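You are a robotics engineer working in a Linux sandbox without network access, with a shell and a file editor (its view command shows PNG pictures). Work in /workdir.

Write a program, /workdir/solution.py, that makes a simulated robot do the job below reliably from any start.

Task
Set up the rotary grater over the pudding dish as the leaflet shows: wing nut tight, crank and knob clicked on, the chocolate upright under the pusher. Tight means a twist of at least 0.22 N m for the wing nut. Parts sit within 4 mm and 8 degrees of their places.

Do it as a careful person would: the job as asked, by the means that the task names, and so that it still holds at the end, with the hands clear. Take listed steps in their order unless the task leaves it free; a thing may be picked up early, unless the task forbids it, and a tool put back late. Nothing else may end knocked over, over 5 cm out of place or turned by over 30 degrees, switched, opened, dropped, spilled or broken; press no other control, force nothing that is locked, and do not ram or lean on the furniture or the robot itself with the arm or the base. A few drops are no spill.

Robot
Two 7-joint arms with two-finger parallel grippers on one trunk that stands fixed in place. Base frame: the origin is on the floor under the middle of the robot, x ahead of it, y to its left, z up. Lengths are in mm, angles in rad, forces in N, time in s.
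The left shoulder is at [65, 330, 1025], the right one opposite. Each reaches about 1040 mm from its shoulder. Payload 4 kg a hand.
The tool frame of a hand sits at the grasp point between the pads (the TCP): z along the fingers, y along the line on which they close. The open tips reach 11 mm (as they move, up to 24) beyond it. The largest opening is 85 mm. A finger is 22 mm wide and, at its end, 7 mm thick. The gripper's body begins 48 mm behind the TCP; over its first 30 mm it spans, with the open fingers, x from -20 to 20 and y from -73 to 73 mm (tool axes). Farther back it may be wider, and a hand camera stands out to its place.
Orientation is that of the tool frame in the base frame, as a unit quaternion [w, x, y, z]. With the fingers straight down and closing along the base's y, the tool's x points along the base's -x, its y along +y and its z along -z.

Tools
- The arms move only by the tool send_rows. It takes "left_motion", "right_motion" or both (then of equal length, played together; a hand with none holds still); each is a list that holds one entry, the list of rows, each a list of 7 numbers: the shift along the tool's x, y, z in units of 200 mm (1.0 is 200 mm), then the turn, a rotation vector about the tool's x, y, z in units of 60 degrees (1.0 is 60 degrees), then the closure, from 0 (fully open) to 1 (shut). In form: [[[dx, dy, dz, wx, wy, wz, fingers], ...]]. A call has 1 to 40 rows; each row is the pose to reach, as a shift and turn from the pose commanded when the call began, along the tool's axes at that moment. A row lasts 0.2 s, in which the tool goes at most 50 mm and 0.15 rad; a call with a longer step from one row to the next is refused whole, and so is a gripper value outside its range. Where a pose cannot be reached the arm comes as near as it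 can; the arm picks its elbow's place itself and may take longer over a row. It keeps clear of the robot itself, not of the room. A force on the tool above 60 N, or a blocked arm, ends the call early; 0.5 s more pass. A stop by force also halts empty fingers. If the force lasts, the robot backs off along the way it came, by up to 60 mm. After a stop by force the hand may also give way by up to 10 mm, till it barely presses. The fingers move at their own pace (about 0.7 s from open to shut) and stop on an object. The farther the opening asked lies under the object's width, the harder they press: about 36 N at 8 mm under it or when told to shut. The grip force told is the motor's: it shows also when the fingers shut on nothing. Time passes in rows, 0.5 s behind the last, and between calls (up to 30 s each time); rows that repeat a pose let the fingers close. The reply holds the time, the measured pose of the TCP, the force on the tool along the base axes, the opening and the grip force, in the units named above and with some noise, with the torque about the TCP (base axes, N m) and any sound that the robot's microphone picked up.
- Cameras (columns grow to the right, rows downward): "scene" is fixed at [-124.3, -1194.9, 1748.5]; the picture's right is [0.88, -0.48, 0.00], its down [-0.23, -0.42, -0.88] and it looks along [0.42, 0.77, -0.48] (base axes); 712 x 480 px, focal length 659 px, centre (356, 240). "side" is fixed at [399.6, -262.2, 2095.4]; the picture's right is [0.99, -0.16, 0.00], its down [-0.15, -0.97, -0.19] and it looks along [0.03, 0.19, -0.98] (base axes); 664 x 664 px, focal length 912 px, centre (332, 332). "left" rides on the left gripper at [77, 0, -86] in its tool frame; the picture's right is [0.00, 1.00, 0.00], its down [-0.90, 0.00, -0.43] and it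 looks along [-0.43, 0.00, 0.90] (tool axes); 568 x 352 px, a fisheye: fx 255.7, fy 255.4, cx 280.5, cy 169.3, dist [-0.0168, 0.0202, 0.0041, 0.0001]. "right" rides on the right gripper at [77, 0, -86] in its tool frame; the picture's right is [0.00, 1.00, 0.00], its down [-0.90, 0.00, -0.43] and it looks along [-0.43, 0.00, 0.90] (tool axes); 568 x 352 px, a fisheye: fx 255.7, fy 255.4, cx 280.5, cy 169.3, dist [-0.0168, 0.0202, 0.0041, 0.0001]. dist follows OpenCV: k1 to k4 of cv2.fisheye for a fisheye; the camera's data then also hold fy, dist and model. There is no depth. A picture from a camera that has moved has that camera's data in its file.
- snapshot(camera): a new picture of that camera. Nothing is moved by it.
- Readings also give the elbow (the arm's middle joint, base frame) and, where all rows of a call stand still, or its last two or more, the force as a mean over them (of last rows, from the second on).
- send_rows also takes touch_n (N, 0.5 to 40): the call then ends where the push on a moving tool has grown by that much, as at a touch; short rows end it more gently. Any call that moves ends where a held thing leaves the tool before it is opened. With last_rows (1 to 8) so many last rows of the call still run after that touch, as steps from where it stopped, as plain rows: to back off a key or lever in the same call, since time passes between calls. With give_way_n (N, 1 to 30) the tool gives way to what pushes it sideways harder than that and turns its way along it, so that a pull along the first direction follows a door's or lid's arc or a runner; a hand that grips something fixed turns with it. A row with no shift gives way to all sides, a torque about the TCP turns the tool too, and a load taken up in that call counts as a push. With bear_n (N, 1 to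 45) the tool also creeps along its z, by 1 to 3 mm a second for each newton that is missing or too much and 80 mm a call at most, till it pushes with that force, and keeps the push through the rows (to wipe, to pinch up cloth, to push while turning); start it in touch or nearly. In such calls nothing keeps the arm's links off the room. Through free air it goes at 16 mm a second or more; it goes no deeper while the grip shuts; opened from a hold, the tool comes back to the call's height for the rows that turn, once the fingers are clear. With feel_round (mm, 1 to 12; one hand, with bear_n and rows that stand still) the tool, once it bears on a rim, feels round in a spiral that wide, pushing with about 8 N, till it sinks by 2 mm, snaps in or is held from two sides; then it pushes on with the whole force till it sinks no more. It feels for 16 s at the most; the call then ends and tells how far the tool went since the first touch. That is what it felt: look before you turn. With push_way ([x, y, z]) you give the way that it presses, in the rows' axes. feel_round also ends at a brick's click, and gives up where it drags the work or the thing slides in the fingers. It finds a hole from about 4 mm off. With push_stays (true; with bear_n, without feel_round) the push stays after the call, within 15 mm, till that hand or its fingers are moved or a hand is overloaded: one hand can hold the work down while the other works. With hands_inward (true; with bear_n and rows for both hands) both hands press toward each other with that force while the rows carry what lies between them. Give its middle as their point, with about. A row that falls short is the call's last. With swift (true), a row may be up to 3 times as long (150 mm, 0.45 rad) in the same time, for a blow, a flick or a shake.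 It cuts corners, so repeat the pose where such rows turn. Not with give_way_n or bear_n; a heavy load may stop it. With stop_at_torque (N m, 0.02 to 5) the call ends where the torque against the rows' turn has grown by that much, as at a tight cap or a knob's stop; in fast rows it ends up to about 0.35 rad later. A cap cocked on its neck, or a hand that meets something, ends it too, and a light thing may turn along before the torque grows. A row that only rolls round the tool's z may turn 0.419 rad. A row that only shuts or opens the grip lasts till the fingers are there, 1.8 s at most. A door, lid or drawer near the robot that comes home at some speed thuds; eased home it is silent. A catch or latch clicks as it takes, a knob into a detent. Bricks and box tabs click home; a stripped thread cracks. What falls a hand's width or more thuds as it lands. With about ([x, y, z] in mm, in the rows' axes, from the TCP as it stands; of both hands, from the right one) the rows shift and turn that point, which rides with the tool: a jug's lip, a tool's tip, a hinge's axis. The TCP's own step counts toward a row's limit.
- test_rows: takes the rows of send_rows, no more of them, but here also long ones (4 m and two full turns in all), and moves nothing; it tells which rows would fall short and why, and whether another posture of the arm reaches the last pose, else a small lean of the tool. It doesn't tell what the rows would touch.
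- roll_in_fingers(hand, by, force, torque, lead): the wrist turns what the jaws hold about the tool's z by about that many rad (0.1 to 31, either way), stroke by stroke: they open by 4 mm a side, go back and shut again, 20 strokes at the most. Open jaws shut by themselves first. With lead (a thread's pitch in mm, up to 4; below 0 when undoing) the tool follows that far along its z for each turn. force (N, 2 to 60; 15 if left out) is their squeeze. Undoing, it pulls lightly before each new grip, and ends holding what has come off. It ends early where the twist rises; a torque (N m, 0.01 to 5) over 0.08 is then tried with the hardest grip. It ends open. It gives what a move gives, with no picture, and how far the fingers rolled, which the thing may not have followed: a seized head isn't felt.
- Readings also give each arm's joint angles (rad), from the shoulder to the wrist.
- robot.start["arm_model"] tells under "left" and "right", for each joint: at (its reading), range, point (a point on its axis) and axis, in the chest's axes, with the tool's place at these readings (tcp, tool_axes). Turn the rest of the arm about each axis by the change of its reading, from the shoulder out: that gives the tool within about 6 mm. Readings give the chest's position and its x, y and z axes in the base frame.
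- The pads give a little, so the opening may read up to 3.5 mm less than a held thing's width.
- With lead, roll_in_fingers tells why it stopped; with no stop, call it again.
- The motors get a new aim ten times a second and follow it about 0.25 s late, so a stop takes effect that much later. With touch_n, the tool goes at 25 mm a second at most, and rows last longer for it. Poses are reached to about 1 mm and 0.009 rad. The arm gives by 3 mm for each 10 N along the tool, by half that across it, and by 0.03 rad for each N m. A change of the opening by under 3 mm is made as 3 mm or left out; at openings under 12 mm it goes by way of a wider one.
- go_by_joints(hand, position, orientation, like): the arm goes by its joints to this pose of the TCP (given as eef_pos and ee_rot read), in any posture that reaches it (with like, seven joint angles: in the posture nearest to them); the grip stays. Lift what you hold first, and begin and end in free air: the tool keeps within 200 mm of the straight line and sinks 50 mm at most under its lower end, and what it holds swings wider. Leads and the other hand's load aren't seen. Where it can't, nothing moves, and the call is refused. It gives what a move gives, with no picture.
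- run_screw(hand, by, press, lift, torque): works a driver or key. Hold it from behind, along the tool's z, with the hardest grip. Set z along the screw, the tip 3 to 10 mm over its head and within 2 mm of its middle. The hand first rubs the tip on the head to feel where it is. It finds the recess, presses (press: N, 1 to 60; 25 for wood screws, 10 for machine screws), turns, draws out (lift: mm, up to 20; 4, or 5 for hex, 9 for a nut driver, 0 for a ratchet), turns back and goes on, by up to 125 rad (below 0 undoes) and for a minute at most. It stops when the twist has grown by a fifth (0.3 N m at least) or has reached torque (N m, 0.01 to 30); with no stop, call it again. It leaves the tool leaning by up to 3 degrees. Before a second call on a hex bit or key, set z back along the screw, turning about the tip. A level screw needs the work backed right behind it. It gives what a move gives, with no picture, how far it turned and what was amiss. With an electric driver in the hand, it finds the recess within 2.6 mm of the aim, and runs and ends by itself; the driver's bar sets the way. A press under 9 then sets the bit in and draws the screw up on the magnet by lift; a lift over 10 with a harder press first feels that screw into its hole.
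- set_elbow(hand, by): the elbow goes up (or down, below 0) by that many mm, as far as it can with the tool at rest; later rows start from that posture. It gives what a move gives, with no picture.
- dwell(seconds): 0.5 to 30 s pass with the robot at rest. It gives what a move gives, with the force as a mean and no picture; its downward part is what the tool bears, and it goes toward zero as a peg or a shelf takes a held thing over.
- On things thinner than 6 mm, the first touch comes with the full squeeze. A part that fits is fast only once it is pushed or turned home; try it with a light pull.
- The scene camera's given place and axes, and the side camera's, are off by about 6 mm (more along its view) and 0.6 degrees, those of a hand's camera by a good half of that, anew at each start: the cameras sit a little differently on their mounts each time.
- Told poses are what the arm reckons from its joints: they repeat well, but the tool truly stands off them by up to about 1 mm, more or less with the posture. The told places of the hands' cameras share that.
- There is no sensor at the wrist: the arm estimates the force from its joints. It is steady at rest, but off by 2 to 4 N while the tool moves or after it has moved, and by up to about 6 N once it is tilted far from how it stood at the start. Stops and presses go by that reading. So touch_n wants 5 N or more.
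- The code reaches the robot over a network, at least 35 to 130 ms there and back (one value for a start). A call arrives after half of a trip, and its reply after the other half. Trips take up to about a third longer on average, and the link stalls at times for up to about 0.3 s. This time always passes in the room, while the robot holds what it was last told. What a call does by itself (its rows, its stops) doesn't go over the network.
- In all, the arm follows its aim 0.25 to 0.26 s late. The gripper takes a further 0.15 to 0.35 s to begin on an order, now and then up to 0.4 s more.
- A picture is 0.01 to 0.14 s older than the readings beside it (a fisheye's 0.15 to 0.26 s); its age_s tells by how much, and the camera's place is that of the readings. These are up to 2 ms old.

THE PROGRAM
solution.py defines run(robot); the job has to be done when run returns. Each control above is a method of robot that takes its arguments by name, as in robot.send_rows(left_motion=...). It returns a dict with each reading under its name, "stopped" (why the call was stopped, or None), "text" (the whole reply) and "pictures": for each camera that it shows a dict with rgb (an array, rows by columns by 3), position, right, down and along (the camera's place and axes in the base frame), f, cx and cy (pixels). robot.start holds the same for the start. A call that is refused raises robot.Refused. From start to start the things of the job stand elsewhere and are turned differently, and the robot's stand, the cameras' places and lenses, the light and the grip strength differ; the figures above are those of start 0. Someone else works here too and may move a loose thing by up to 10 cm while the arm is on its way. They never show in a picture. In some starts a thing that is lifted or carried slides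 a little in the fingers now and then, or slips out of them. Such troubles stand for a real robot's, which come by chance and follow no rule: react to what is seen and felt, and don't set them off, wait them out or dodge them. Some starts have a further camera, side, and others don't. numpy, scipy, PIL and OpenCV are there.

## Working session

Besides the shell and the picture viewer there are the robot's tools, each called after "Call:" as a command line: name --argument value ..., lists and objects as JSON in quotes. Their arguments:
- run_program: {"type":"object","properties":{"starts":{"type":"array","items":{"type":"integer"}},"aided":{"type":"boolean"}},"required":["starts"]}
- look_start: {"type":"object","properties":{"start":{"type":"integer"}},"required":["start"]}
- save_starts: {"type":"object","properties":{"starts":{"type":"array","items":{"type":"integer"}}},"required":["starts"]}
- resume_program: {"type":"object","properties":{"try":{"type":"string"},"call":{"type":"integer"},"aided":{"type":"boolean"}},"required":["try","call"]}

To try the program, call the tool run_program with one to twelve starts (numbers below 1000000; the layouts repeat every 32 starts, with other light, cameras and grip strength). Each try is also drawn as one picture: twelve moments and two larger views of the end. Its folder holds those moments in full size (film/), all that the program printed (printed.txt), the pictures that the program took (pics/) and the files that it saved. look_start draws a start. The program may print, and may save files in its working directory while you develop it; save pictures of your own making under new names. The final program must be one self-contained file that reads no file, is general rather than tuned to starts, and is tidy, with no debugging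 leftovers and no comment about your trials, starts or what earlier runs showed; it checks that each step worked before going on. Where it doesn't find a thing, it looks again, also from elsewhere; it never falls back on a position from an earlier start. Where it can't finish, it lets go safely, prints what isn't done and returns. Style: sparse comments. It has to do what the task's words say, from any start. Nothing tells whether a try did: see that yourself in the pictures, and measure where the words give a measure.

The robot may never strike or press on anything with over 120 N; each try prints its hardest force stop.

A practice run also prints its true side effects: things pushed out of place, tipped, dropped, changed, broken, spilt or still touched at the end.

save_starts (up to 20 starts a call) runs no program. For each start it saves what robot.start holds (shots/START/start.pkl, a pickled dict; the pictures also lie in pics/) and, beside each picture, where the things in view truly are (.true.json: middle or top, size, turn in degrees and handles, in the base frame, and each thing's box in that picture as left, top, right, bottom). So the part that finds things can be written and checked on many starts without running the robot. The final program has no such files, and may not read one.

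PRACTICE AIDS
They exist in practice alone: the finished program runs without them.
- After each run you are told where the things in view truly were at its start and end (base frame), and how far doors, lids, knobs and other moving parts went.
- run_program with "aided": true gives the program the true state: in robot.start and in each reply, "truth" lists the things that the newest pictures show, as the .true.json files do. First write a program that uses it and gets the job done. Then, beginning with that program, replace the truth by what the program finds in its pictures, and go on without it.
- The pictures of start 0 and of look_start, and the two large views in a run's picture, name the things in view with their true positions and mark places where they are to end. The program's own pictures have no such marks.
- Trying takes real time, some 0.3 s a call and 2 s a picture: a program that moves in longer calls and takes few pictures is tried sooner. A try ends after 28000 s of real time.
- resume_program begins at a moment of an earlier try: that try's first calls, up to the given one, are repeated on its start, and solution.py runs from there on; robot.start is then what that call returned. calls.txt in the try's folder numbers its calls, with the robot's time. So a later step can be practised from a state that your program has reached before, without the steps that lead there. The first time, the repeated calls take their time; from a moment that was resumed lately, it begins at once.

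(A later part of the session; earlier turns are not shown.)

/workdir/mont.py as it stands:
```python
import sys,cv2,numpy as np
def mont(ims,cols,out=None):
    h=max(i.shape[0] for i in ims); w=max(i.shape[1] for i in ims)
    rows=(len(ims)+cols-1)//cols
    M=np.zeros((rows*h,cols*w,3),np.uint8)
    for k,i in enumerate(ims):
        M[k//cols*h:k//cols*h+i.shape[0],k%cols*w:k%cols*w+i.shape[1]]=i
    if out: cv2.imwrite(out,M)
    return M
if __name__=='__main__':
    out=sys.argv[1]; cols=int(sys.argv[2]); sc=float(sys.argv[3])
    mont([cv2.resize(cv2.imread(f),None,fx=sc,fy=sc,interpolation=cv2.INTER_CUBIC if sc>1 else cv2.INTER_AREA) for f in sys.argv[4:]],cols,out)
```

View /workdir/v/a.png

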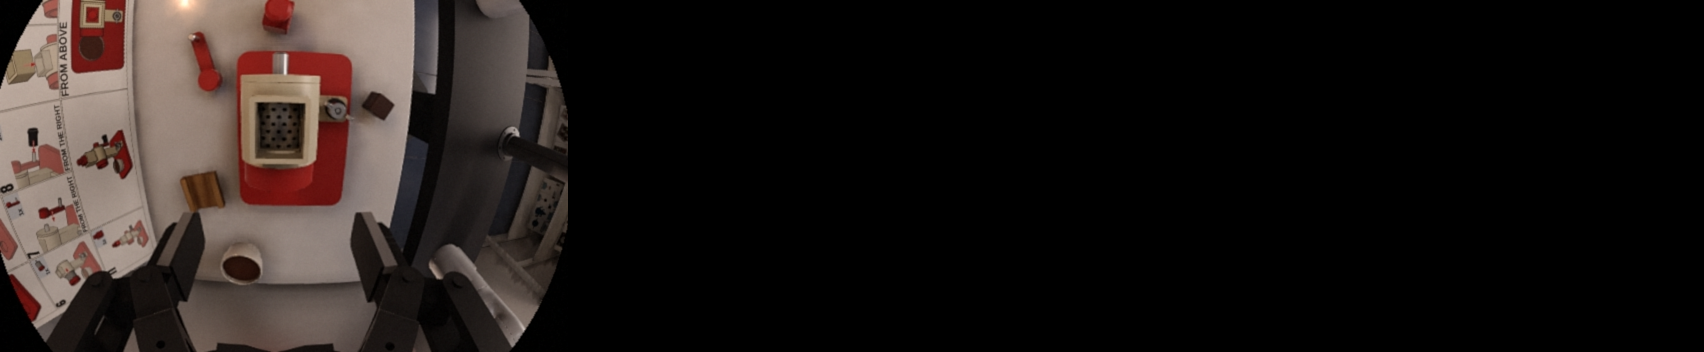

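```bash
cd /workdir && ls && wc -l src/*.py plib.py dev.py p7.py
```

```text
crop.py
dev.py
e1.py
lay.py
m1.py
m2.py
m3.py
m4.py
m5.py
mkp.sh
mont.py
p1.py
p2.py
p3.py
p4.py
p5.py
p6.py
p7.py
pics
plib.py
runs
shots
solution.py
src
start0
v
xlib.py
  145 src/a_geom.py
   93 src/b_view.py
  102 src/c_parts.py
   55 src/d_see.py
   77 src/e_kin.py
  143 src/f_room.py
   59 src/g_arm.py
   67 plib.py
   71 dev.py
   21 p7.py
  833 total
```

```bash
cd /workdir && cat src/a_geom.py src/b_view.py src/c_parts.py
```

```text
import numpy as np
import cv2
from scipy import ndimage
from scipy.spatial import cKDTree
from scipy.spatial.distance import cdist
from scipy.spatial.transform import Rotation

EX, EY, EZ = np.eye(3)


# ---------------------------------------------------------------- poses

def vec(*v):
    return np.array(v, float)


def unit(v):
    return v / (np.linalg.norm(v, axis=-1, keepdims=True) + 1e-12)


def rot(v):
    return cv2.Rodrigues(np.asarray(v, float))[0]


def rotvec(R):
    return Rotation.from_matrix(R[:3, :3]).as_rotvec()


def pose(p=(0, 0, 0), R=None):
    T = np.eye(4)
    T[:3, 3] = p
    if R is not None:
        T[:3, :3] = R
    return T


def shift(x=0, y=0, z=0):
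    return pose((x, y, z))


def turn(axis, degrees):
    return pose(R=rot(axis * np.radians(degrees)))


def inv(T):
    return pose(-T[:3, :3].T @ T[:3, 3], T[:3, :3].T)


def apply(T, P):
    return np.asarray(P, float) @ T[:3, :3].T + T[:3, 3]


def moved(T, d):
    return pose(T[:3, 3] + d, T[:3, :3])


def heading(v):
    return np.degrees(np.arctan2(v[1], v[0]))


def angle(a, b):
    return np.degrees(np.arccos(np.clip(unit(a) @ unit(b), -1, 1)))


def wrap(degrees, period=360):
    return (degrees + period / 2) % period - period / 2


def gap(A, B):
    """Distance (mm) and turn (degrees) between two poses."""
    return np.linalg.norm(A[:3, 3] - B[:3, 3]), np.degrees(np.linalg.norm(rotvec(inv(A) @ B)))


# ---------------------------------------------------------------- meshes

class Mesh:
    """Triangles, and the edges that a picture may show, each with the normals of its two faces."""

    def __init__(self, tris, edges, normals):
        self.tris, self.edges, self.normals = tris, edges, normals

    def __add__(self, other):
        return Mesh(*(np.concatenate([getattr(self, k), getattr(other, k)]) for k in ("tris", "edges", "normals")))

    def at(self, T):
        return Mesh(apply(T, self.tris), apply(T, self.edges), self.normals @ T[:3, :3].T)


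def circle(r, n=24):
    a = np.arange(n) * 2 * np.pi / n
    return r * np.c_[np.cos(a), np.sin(a)]


def rect(w, d, r=0):
    corners = np.array([[1, 1], [-1, 1], [-1, -1], [1, -1]]) * vec(w / 2 - r, d / 2 - r)
    if not r:
        return corners
    arcs = circle(r, 20)
    return np.array([c + arcs[(5 * i + k) % 20] for i, c in enumerate(corners) for k in range(6)])


def loft(*levels):
    """Solid through (outline, z) levels that run up its outside and down its inside."""
    rings = [np.c_[o, np.full(len(o), z)] for o, z in levels]
    V = np.array([0 * rings[0] + rings[0].mean(0), *rings, 0 * rings[-1] + rings[-1].mean(0)])
    a, b = V[:-1], V[1:]
    a2, b2 = np.roll(a, -1, 1), np.roll(b, -1, 1)
    N = unit(np.cross(b2 - a, b - a2))
    tris = np.concatenate([np.stack([a, a2, b2], 2)[1:].reshape(-1, 3, 3),
                           np.stack([a, b2, b], 2)[:-1].reshape(-1, 3, 3)])
    edges = np.concatenate([np.stack([b[:-1], b2[:-1]], 2), np.stack([a, b], 2)[1:-1]]).reshape(-1, 2, 3)
    normals = np.concatenate([np.stack([N[:-1], N[1:]], 2), np.stack([np.roll(N, 1, 1), N], 2)[1:-1]]).reshape(-1, 2, 3)
    real = (normals[:, 0] * normals[:, 1]).sum(1) < 0.9999
    return Mesh(tris, edges[real], normals[real])


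def lathe(*profile, n=24):
    return loft(*((circle(r, n), z) for r, z in profile))


def box(w, d, z0, z1, r=0):
    return loft((rect(w, d, r), z0), (rect(w, d, r), z1))


def rim(r, z, n=24):
    """The edge of a hole in a face that looks along z."""
    P = np.c_[circle(r, n), np.full(n, z)]
    Q = np.roll(P, -1, 0)
    inward = -unit((P + Q) * vec(1, 1, 0))
    return Mesh(np.zeros((0, 3, 3)), np.stack([P, Q], 1), np.stack([0 * P + EZ, 0.5 * inward + 0.87 * EZ * 0.9], 1))


def hidden(P, tris, eye, slack=0.7):
    """Which points lie behind the triangles, seen from the eye."""
    t = tris - eye
    n = np.cross(t[:, 1] - t[:, 0], t[:, 2] - t[:, 0])
    h = (n * t[:, 0]).sum(1)
    t, n, h = t[h < -1e-6], n[h < -1e-6], h[h < -1e-6]
    D = (P - eye).astype(np.float32)
    far = np.linalg.norm(D, axis=1, keepdims=True)
    D = D / far
    inside = np.ones((len(P), len(t)), bool)
    for k in range(3):
        inside &= D @ unit(np.cross(t[:, k], t[:, (k + 1) % 3])).T.astype(np.float32) < 0
    return (inside & ((D * (far - slack)) @ n.T.astype(np.float32) < h)).any(1)


# ---------------------------------------------------------------- pictures

class View:
    """A picture with its camera; `mount` corrects the told camera pose."""

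    def __init__(self, pic, mount=None):
        self.pic = pic
        R = np.c_[pic["right"], pic["down"], pic["along"]]
        self.told = pose(pic["position"], Rotation.from_matrix(R).as_matrix())
        self.mount = np.eye(4) if mount is None else mount
        self.rgb = pic["rgb"].astype(np.float32)
        r, g, b = self.rgb.transpose(2, 0, 1)
        light = cv2.GaussianBlur((r + g + b) / 3, (0, 0), 0.6)
        tint = [cv2.GaussianBlur(c, (0, 0), 0.8) for c in (1.2 * (r - g), 2.0 * (g - b))]
        self.channels = np.dstack([light, *tint]) * (100 / np.percentile(light[light > 8], 75))

    @property
    def T(self):
        return self.told @ self.mount

    def pixels(self, C):
        """Picture coordinates of points in the camera's frame."""
        p = self.pic
        x, y, z = np.moveaxis(C, -1, 0)
        if p.get("model") == "fisheye":
            r = np.hypot(x, y) + 1e-9
            t = np.arctan2(r, z)
            k, t2 = p["dist"], t * t
            scale = t * (1 + t2 * (k[0] + t2 * (k[1] + t2 * (k[2] + t2 * k[3])))) / r
        else:
            scale = 1 / np.maximum(z, 1e-3)
        return np.stack([p["cx"] + p["f"] * x * scale, p["cy"] + p.get("fy", p["f"]) * y * scale], -1)

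    def project(self, P):
        return self.pixels(apply(inv(self.T), P))

    def shows(self, uv, margin=4):
        h, w = self.rgb.shape[:2]
        u, v = uv[..., 0], uv[..., 1]
        ok = (u > margin) & (u < w - 1 - margin) & (v > margin) & (v < h - 1 - margin)
        if self.pic.get("model") == "fisheye":
            ok &= np.hypot(u - self.pic["cx"], v - self.pic["cy"]) < 0.47 * w - margin
        return ok

    def sample(self, image, uv):
        uv = uv.astype(np.float32)
        return cv2.remap(image, uv[..., 0], uv[..., 1], cv2.INTER_LINEAR, borderMode=cv2.BORDER_REPLICATE)

    def edge_points(self, mesh, T, screens=(), step=2.5):
        """Visible edge points of the mesh at T: edge index, place along it, picture normal, is it an outline."""
        M = inv(self.T) @ T
        eye = inv(M)[:3, 3]
        sight = unit(eye - mesh.edges.mean(1))
        facing = (mesh.normals * sight[:, None]).sum(2)
        outline = (facing[:, 0] > 0) != (facing[:, 1] > 0)
        crease = (facing.min(1) > 0) & ((mesh.normals[:, 0] * mesh.normals[:, 1]).sum(1) < 0.8)
        idx = np.flatnonzero(outline | crease)
        ends = self.pixels(apply(M, mesh.edges[idx]))
        total = np.r_[0, np.cumsum(np.minimum(np.linalg.norm(ends[:, 1] - ends[:, 0], axis=1), 600))]
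        at = np.arange(step / 2, total[-1], step)
        k = np.searchsorted(total, at) - 1
        idx, s = idx[k], ((at - total[k]) / np.diff(total)[k])[:, None]
        a, b = mesh.edges[idx, 0], mesh.edges[idx, 1]
        P = a + s * (b - a)
        uv = self.pixels(apply(M, P))
        way = unit(self.pixels(apply(M, P + 0.2 * unit(b - a))) - uv)
        normal = np.c_[way[:, 1], -way[:, 0]]
        out = unit(mesh.normals[idx].sum(1))
        normal *= np.sign(((self.pixels(apply(M, P + 0.2 * out)) - uv) * normal).sum(1) + 1e-12)[:, None]
        keep = self.shows(uv)
        if keep.any():
            keep &= ~hidden(P + 0.15 * out, mesh.tris, eye)
        for tris in screens:
            if keep.any():
                keep &= ~hidden(apply(T, P), tris, self.T[:3, 3])
        return idx[keep], s[keep], normal[keep], outline[idx[keep]]

    def find_edges(self, uv, normal, reach):
        """Offset along each normal of the likeliest edge, and its strength."""
        steps = np.arange(-reach - 1, reach + 1.01, 0.5)
        line = uv[:, None] + steps[None, :, None] * normal[:, None]
        side = np.c_[-normal[:, 1], normal[:, 0]][:, None]
        profile = sum(self.sample(self.channels, line + k * side) for k in (-1, 0, 1)) / 3
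        slope = np.linalg.norm(profile[:, 2:] - profile[:, :-2], axis=2)
        mid = slope[:, 1:-1]
        peak = (mid >= slope[:, :-2]) & (mid >= slope[:, 2:])
        best = (peak * mid / (mid + 8) * np.exp(-0.5 * (steps[2:-2] / (0.7 * reach)) ** 2)).argmax(1)
        i = np.arange(len(uv))
        a, b, c = slope[i, best], slope[i, best + 1], slope[i, best + 2]
        fine = np.clip(0.5 * (a - c) / np.minimum(a - 2 * b + c, -1e-6), -0.5, 0.5)
        return steps[2:-2][best] + 0.5 * fine, b * peak[i, best]


# ---------------------------------------------------------------- the parts (mm; z up from each part's foot)

COUNTER = 900
PLATE = 18
POST, STUD, RECESS = shift(29.7, 16, PLATE), shift(29.7, -42.2, PLATE), shift(-37.2, 15.3, PLATE)
AXLE = shift(z=89.7) @ turn(EY, 90)


def base_mesh():
    stud = lathe((2.9, -1), (2.9, 22.6), (2, 24.6), n=12)
    return (box(180, 124, 1.8, PLATE, 14) + box(22, 22, -1, 35).at(POST) + stud.at(STUD) + rim(24.8, 0, 32).at(RECESS))


def housing_mesh():
    barrel = lathe((24, 27), (24, -28), (28, -28), (28, 32.7), (6.1, 32.7), (6.1, 27), n=32).at(AXLE)
    outer, inner = rect(42.2, 37.2), rect(33.8, 28.8)
    neck = loft((outer, 108), (outer, 126), (rect(39.8, 34.8), 130), (inner, 130), (inner, 113))
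    tab = box(27, 60, 0, 6.6).at(shift(y=-41.7)) + rim(3.7, 6.6, 12).at(shift(y=-58.2))
    return box(32, 32, 0, 63.5) + barrel + neck + tab


def nut_mesh():
    outline = np.array([[7.4, 4], [15, 6], [17, 8], [17, 16.7], [15, 18.7], [11, 18.7], [9, 16.7], [7.4, 11.3]])
    wing = loft((outline, -1.7), (outline, 1.7)).at(turn(EX, 90))
    return lathe((3.1, 0), (8, 0), (8, 11.3), (3.1, 11.3), (3.1, 0), n=16) + wing + wing.at(turn(EZ, 180))


def crank_mesh():
    hub = lathe((12.5, 0), (12.5, 17.3), (11, 18.8))
    return hub + box(60, 15.2, 0, 7, 6).at(shift(30)) + lathe((4, 6), (4, 30), n=12).at(shift(52))


def hopper_mesh():
    outer, inner = rect(47.3, 42.3), rect(33.5, 28.5)
    return loft((inner, 12), (outer * 0.84, 12), (outer * 0.84, 0), (outer, 0), (outer, 40), (inner, 40), (inner, 12))


MESH = {
    "base": base_mesh(),
    "housing": housing_mesh(),
    "washer": lathe((3.45, 0), (10.8, 0), (10.8, 7.8), (3.45, 7.8), (3.45, 0)),
    "nut": nut_mesh(),
    "dish": lathe((24, 0), (24, 10), (28.7, 22), (28.7, 37), (26.8, 37), (26.8, 30.5)),
    "drum": lathe((21, 18), (21, 0), (26.3, 0), (26.3, 18), (23, 18), (23, 72), (21.5, 73.5), (4.5, 73.5), (4.5, 96)),
    "crank": crank_mesh(),
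    "knob": lathe((4.6, 12), (4.6, 0), (10.3, 0), (10.3, 24), (12.3, 30), (12.3, 33), (10, 35)),
    "hopper": hopper_mesh(),
    "chocolate": box(22.2, 22.2, 0, 30),
    "pusher": box(31.2, 26.6, 0, 36) + lathe((7, 35), (7, 42.7), (12.6, 42.7), (12.6, 53), (9.2, 56)),
}


def surface_points(mesh, spacing=4):
    points = []
    for a, b, c in mesh.tris:
        n = int(max(np.linalg.norm(b - a), np.linalg.norm(c - a)) / spacing * 1.5) + 1
        i, j = np.triu_indices(n + 1)
        points.append(a + np.outer(i, b - a) / n + np.outer(n - j, c - a) / n)
    points = np.concatenate(points)
    return points[np.unique(np.round(points / spacing), axis=0, return_index=True)[1]]


CLOUD = {name: surface_points(mesh) for name, mesh in MESH.items()}


# ---------------------------------------------------------------- the hand (tool frame)

def tip_reach(opening):
    return 11 + 0.945 * (np.sqrt(57.1 ** 2 - (opening / 2 - 4.9) ** 2) - 43)


def hand_boxes(opening):
    """(low corner, high corner) of the boxes that enclose the hand."""
    tip, y = tip_reach(opening), opening / 2
    knuckle, knee = 62 + 0.15 * opening, 62 + 0.3 * opening
    side = [((-11, y, tip - 38), (11, y + 7.5, tip)),
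            ((-16, y, tip - 52), (16, y + 31, tip - 38)),
            ((-20, y / 2, -50), (20, (y + 31 + knuckle) / 2, tip - 52)),
            ((-20, 0, -knee - 8), (20, knuckle, -50))]
    mirrored = [((a[0], -b[1], a[2]), (b[0], -a[1], b[2])) for a, b in side]
    body = [((-20, -40, -100), (20, 40, -48)), ((-39, -25, -310), (39, 25, -100)), ((-25, -39, -310), (25, 39, -100)),
            ((-56, -17, -123), (-30, 17, -81)), ((60, -17, -118), (101, 17, -79)), ((38, -46, -163), (83, 46, -139))]
    return np.array(side + mirrored + body, float)


def hand_screen(opening):
    """Triangles of what the hand hides from its own camera."""
    boxes = hand_boxes(opening)[:9] + np.array([[-1.2], [1.2]])
    return np.concatenate([box(*(b - a)[:2], a[2], b[2]).at(shift(*(a + b)[:2] / 2)).tris for a, b in boxes])


def hand_clearance(T, opening, points):
    """Distance of the nearest point from the hand at T; below 0 inside it."""
    P = apply(inv(T), points)
    P = P[(np.abs(P[:, :2]) < 125).all(1) & (P[:, 2] < 50)]
    if not len(P):
        return 25
    boxes = hand_boxes(opening)
    out = np.maximum(boxes[:, 0] - P[:, None], P[:, None] - boxes[:, 1])
    return min(25, (np.linalg.norm(np.maximum(out, 0), axis=2) + np.minimum(out.max(2), 0)).min())
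```

```bash
cd /workdir && cat src/d_see.py src/e_kin.py src/f_room.py src/g_arm.py
```

```text
# ---------------------------------------------------------------- fitting a part to pictures

ON_COUNTER = vec(15, 15, 0.4, 0.01, 0.01, 15)
FINE, WIDE = (3, 2, 1.5, 1.5), (8, 6, 4, 3, 2, 1.5, 1.5)


def nudge(d):
    """Pose of a small shift (mm) and turn (degrees)."""
    return pose(d[:3], rot(np.radians(d[3:6])))


def fit(views, mesh, T0, spread, frame=None, screens=None, reaches=WIDE, mount_spread=None):
    """Lay the mesh's edges on those in the pictures. `spread` says how far the pose may be off along
    the axes of `frame`; with `mount_spread` the views' camera mount is fitted too.
    Returns the pose and the share of the outline that the pictures bear out."""
    frame = pose(T0[:3, 3]) if frame is None else frame
    local, mount0 = inv(frame) @ T0, views[0].mount
    spread = np.r_[spread, [] if mount_spread is None else mount_spread]
    x, share = np.zeros(len(spread)), 0

    def place(x):
        if mount_spread is not None:
            for view in views:
                view.mount = mount0 @ nudge(x[6:])
        return frame @ nudge(x) @ local

    for reach in reaches:
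        T, seen = place(x), []
        for i, view in enumerate(views):
            idx, s, normal, outline = view.edge_points(mesh, T, screens[i] if screens else ())
            if len(idx):
                P = mesh.edges[idx, 0] * (1 - s) + mesh.edges[idx, 1] * s
                uv = view.project(apply(T, P))
                offset, strength = view.find_edges(uv, normal, reach)
                seen.append((view, P, normal, uv + offset[:, None] * normal, strength, outline))
        if sum(len(s[1]) for s in seen) < 12:
            return T0, 0

        def residual(x):
            T = place(x)
            return np.concatenate([((view.project(apply(T, P)) - goal) * normal).sum(1) for view, P, normal, goal, *_ in seen])

        strength, outline = (np.concatenate([s[k] for s in seen]) for k in (4, 5))
        r = residual(x)
        J = np.stack([(residual(x + 0.01 * e) - r) / 0.01 for e in np.eye(len(x))], 1)
        trust = strength ** 2 / (strength ** 2 + 25) * np.where(outline, 1, 0.5)
        step = np.zeros(len(x))
        for _ in range(6):
            w = trust / (1 + ((r + J @ step) / (0.45 * reach)) ** 2) ** 2
            step = -np.linalg.solve(J.T @ (J * w[:, None]) + np.diag(2 / spread ** 2), J.T @ (w * r) + 2 * x / spread ** 2)
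        x = x + step
        share = ((np.abs(r + J @ step) < 1) & (strength > 2.5))[outline].mean() if outline.any() else 0
    return place(x), share


# ---------------------------------------------------------------- kinematics

def spin(axis, angles):
    return Rotation.from_rotvec(np.outer(angles, axis)).as_matrix()


def euler_zyz(R, sign):
    return np.c_[np.arctan2(sign * R[:, 1, 2], sign * R[:, 0, 2]), sign * np.arccos(np.clip(R[:, 2, 2], -1, 1)),
                 np.arctan2(sign * R[:, 2, 1], -sign * R[:, 2, 0])]


class Chain:
    """An arm's joints, reckoned from its upright zero posture."""

    def __init__(self, model, chest):
        T, points, axes = np.eye(4), [], []
        for p, a, q in zip(model["point"], model["axis"], model["at"]):
            points.append(apply(T, p))
            axes.append(T[:3, :3] @ unit(vec(*a)))
            R = rot(-axes[-1] * q)
            T = pose(points[-1] - R @ points[-1], R) @ T
        self.points, self.axes = np.array(points) + chest, np.round(axes)
        self.tool = moved(T @ pose(model["tcp"], np.transpose(model["tool_axes"])), chest)
        self.tool[:3, :3] = np.round(self.tool[:3, :3])
        self.signs = self.axes.sum(1)
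        self.limits = np.array(model["range"])
        self.shoulder = vec(*self.points[0, :2], self.points[1, 2])
        self.upper, self.fore, self.hand = np.diff([*self.points[1::2, 2], self.tool[2, 3]])

    def forward(self, Q):
        """Elbows, wrists and tool poses of the postures Q."""
        Q = np.atleast_2d(Q)
        R, t, joints = np.tile(np.eye(3), (len(Q), 1, 1)), np.zeros((len(Q), 3)), []
        for p, a, q in zip(self.points, self.axes, Q.T):
            joints.append(R @ p + t)
            R = R @ spin(a, q)
            t = joints[-1] - R @ p
        T = np.tile(np.eye(4), (len(Q), 1, 1))
        T[:, :3, :3], T[:, :3, 3] = R @ self.tool[:3, :3], R @ self.tool[:3, 3] + t
        return joints[3], joints[5], T

    def inverse(self, T, swivels, signs=((1, 1), (-1, 1), (1, -1), (-1, -1))):
        """Postures that reach T with the elbow swung by these angles from straight up."""
        wrist = T[:3, 3] - self.hand * T[:3, 2]
        swivel = np.radians(np.tile(swivels, len(signs)))[:, None]
        s2, s6 = np.repeat(signs, len(swivels), 0).T
        aim = np.tile(wrist, (len(swivel), 1))
        for _ in range(3):
            d = np.linalg.norm(aim - self.shoulder, axis=1, keepdims=True)
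            n = (aim - self.shoulder) / d
            up = unit(EZ - n * n[:, 2:])
            c = np.clip((d * d + self.upper ** 2 - self.fore ** 2) / (2 * d * self.upper), -0.9999, 0.9999)
            u = c * n + np.sqrt(1 - c * c) * (np.cos(swivel) * up + np.sin(swivel) * np.cross(n, up))
            f = unit(n * d - self.upper * u)
            y = unit(np.cross(u, f))
            last = np.stack([np.cross(y, f), y, f], 1) @ T[:3, :3] @ self.tool[:3, :3].T
            Q = np.c_[euler_zyz(np.stack([np.cross(y, u), y, u], 2), s2), np.arccos(np.clip((u * f).sum(1), -1, 1)),
                      euler_zyz(last, s6)] * self.signs
            miss = wrist - self.forward(Q)[1]
            aim = aim + miss
        return Q[np.linalg.norm(miss, axis=1) < 6]

    def slack(self, Q):
        """How far each posture stays from the joints' ends, rad."""
        return np.minimum(Q - self.limits[:, 0], self.limits[:, 1] - Q).min(-1)


def quaternion(T):
    x, y, z, w = Rotation.from_matrix(T[:3, :3]).as_quat()
    return [float(w), float(x), float(y), float(z)]


def read_pose(reply, side):
    w, x, y, z = reply[side + "_ee_rot"]
    return pose(reply[side + "_eef_pos"], Rotation.from_quat([x, y, z, w]).as_matrix())


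# ---------------------------------------------------------------- the room, and ways through it

def region(*planes):
    """Convex solid: the points p with n.p <= n.q for each (n, q)."""
    return np.array([[*unit(vec(*n)), -unit(vec(*n)) @ vec(*q)] for n, q in planes])


def kitchen(corner):
    """The fixed furniture, laid out from the hob's front left corner."""
    def at(x, y, z=0):
        return corner[0] + x, corner[1] + y, COUNTER + z

    def block(x, y0, y1, z):
        return region(((-1, 0, 0), at(x, 0)), ((0, -1, 0), at(0, y0)), ((0, 1, 0), at(0, y1)), ((0, 0, 1), at(0, 0, z)))

    return {
        "counter": block(-95, -2000, 2000, 0),
        "fridge": block(-118, 540, 2000, 2000),
        "fridge handle": block(-185, 1060, 1140, 2000),
        "hob": block(0, -2000, -35, 58),
        "pot": block(0, -2000, -255, 165),
        "back wall": block(530, -2000, 2000, 2000),
        "leaflet": region(((-0.82, 0, 0.57), at(302, 0)), ((0, 0, 1), at(0, 0, 285)), ((0, -1, 0), at(0, 30))),
        "hood": region(((-0.79, 0, -0.61), at(422, 0, 440)), ((0, 1, 0), at(0, 70)), ((0, 0, -1), at(0, 0, 440))),
    }


def line_of_balls(a, b, radius, n):
    return np.c_[np.linspace(a, b, n), np.full(n, radius)]


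TRUNK = np.r_[line_of_balls(vec(-70, 0, 750), vec(-70, 0, 1450), 35, 17), [[-15, 0, 1540, 105]]]


def hand_balls(opening, load=None):
    """Balls (x, y, z, radius) in the tool frame that cover the hand, and the points it carries."""
    y, tip = opening / 2, tip_reach(opening)
    balls = [(0, 0, z, 43) for z in (-265, -225, -185, -150, -115)] + [(81, 0, -98, 25), (-42, 0, -102, 23)]
    for s in (-1, 1):
        balls += [(62, 26 * s, -151, 24), (0, s * (y + 3), tip - 9, 13), (0, s * (y + 3), tip - 28, 13),
                  (0, s * (y + 16), tip - 47, 19), (0, s * (44 + 0.13 * opening), -64 - 0.1 * opening, 25)]
    if load is not None:
        cells = np.unique(np.round(load / 14), axis=0) * 14
        balls += [(*c, 10) for c in cells]
    return np.array(balls, float)


def arm_balls(chain, Q, hand):
    """Centres (per posture) and radii of the balls that cover an arm."""
    elbow, wrist, T = chain.forward(Q)
    upper = [chain.shoulder + s * (elbow - chain.shoulder) for s in np.linspace(0.25, 1, 6)]
    fore = [elbow + s * (wrist - elbow) for s in np.linspace(0.17, 1, 6)]
    tool = np.einsum("nij,kj->nki", T[:, :3, :3], hand[:, :3]) + T[:, None, :3, 3]
    return np.concatenate([np.stack(upper + fore, 1), tool], 1), np.r_[[52] * 5, 68, 58, 48, 46, 46, 50, 58, hand[:, 3]]


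def ball_gap(C, balls):
    return (cdist(C.reshape(-1, 3), balls[:, :3]) - balls[:, 3]).min(1).reshape(C.shape[:2])


class Space:
    """What an arm must keep clear of: furniture, the robot (balls) and the things on the counter (points)."""

    def __init__(self, chain, hand, room, balls, points):
        self.chain, self.hand, self.room = chain, hand, room
        self.balls, self.things = np.r_[TRUNK, balls], cKDTree(points)
        self.column = line_of_balls(chain.shoulder - 280 * EZ, chain.shoulder, 70, 6)

    def clearance(self, Q, count=None):
        """Free room round each posture; of the first `count` balls alone if given."""
        C, r = arm_balls(self.chain, Q, self.hand)
        C, r = C[:, :count], r[:count]
        free = np.minimum(self.things.query(C, distance_upper_bound=110)[0], ball_gap(C, self.balls) - 15)
        free[:, 10:] = np.minimum(free[:, 10:], ball_gap(C[:, 10:], self.column))
        for planes in self.room.values():
            out = C @ planes[:, :3].T + planes[:, 3]
            free = np.minimum(free, np.linalg.norm(np.maximum(out, 0), axis=2) + np.minimum(out.max(2), 0))
        return np.minimum((free - r).min(1), 50)

    def open_between(self, a, b, margin):
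        Q = np.linspace(a, b, int((np.abs(b - a) * vec(1, 1, 0.8, 0.8, 0.5, 0.5, 0.3)).sum() / 0.04) + 2)
        return (self.clearance(Q) >= margin(Q)).all()

    def route(self, a, b):
        """Postures from a to b with free straight ways between them, or None."""
        ends, rng = self.clearance(np.array([a, b])), np.random.default_rng(0)
        for wanted in (20, 8):
            def margin(Q):
                return np.minimum(wanted, (ends - 2.5 + 25 * cdist(Q, [a, b]) ** 2).min(1))

            path = [a, b] if self.open_between(a, b, margin) else self.explore(a, b, margin, rng)
            if path:
                return self.shorten(path, margin, rng)
        return None

    def explore(self, a, b, margin, rng):
        trees = [([a], [-1]), ([b], [-1])]

        def grow(tree, goal, most):
            nodes, parents = tree
            k = int(np.linalg.norm(np.array(nodes) - goal, axis=1).argmin())
            for _ in range(most):
                d = goal - nodes[k]
                last = np.linalg.norm(d) < 0.4
                q = goal if last else nodes[k] + 0.4 * unit(d)
                if not self.open_between(nodes[k], q, margin):
                    break
                nodes.append(q)
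                parents.append(k)
                k = len(nodes) - 1
                if last:
                    return k, True
            return k, False

        def branch(tree, k):
            return [] if k < 0 else branch(tree, tree[1][k]) + [tree[0][k]]

        for n in range(900):
            s = rng.random()
            goal = a + s * (b - a) + rng.normal(size=7) * (0.3 + min(n, 300) / 400)
            goal = np.clip(goal, self.chain.limits[:, 0] + 0.1, self.chain.limits[:, 1] - 0.1)
            i, _ = grow(trees[n % 2], goal, 2)
            j, met = grow(trees[1 - n % 2], trees[n % 2][0][i], 30)
            if met:
                i, j = (i, j) if n % 2 == 0 else (j, i)
                return branch(trees[0], i) + branch(trees[1], j)[::-1][1:]
        return None

    def shorten(self, path, margin, rng):
        for _ in range(60):
            if len(path) < 3:
                break
            i, j = np.sort(rng.choice(len(path) - 1, 2, replace=False))
            p, q = (path[k] + rng.random() * (path[k + 1] - path[k]) for k in (i, j))
            if self.open_between(p, q, margin):
                path = path[:i + 1] + [p, q] + path[j + 1:]
        short = [0]
        while short[-1] < len(path) - 1:
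            i = short[-1]
            short.append(next(j for j in range(len(path) - 1, i, -1) if j == i + 1 or self.open_between(path[i], path[j], margin)))
        return [path[k] for k in short]


# ---------------------------------------------------------------- the arms

class Trouble(Exception):
    pass


def between(A, B, s):
    return pose(A[:3, 3] + s * (B[:3, 3] - A[:3, 3]), A[:3, :3] @ rot(s * rotvec(inv(A) @ B)))


class Arm:
    def __init__(self, cell, side):
        self.cell, self.side = cell, side
        self.chain = Chain(cell.reply["arm_model"][side], vec(*cell.reply["chest position"]))
        self.mount = np.eye(4)
        self.closure = float(np.clip(1 - self.opening / 85, 0, 1))
        self.holds = self.held = None

    def read(self, key):
        return np.array(self.cell.reply[f"{self.side}_{key}"], float)

    T = property(lambda self: read_pose(self.cell.reply, self.side))
    q = property(lambda self: self.read("joint angles"))
    force = property(lambda self: self.read("contact_force"))
    moment = property(lambda self: self.read("moment"))
    opening = property(lambda self: float(self.read("opening")))

    def rows(self, poses):
        steps = [inv(self.T) @ T for T in poses]
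        return [[[*(D[:3, 3] / 200).tolist(), *(rotvec(D) / np.radians(60)).tolist(), self.closure] for D in steps]]

    def follow(self, poses, **options):
        return self.cell.call("send_rows", **{self.side + "_motion": self.rows(poses)}, **options)

    def move(self, T, step=25, rest=1, **options):
        """Straight to T, `step` mm a row."""
        while True:
            start = self.T
            far, turned = gap(start, T)
            n = int(max(far / step, turned / 7)) + 1
            reply = self.follow([between(start, T, k / n) for k in range(1, min(n, 36) + 1)] + [T] * rest * (n <= 36), **options)
            if n <= 36 or reply["stopped"] or gap(start, self.T)[0] < 1:
                return reply

    def slide(self, d, **options):
        return self.move(moved(self.T, d), **options)

    def open_to(self, opening):
        self.closure = float(np.clip(1 - opening / 85, 0, 1))
        return self.follow([self.T] * 3)

    def hop(self, q, T=None):
        T = self.chain.forward(q)[2][0] if T is None else T
        return self.cell.call("go_by_joints", hand=self.side, position=T[:3, 3].tolist(), orientation=quaternion(T), like=q.tolist())

    def look(self):
        return View(self.cell.robot.snapshot(camera=self.side)["pictures"][self.side], self.mount)
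```

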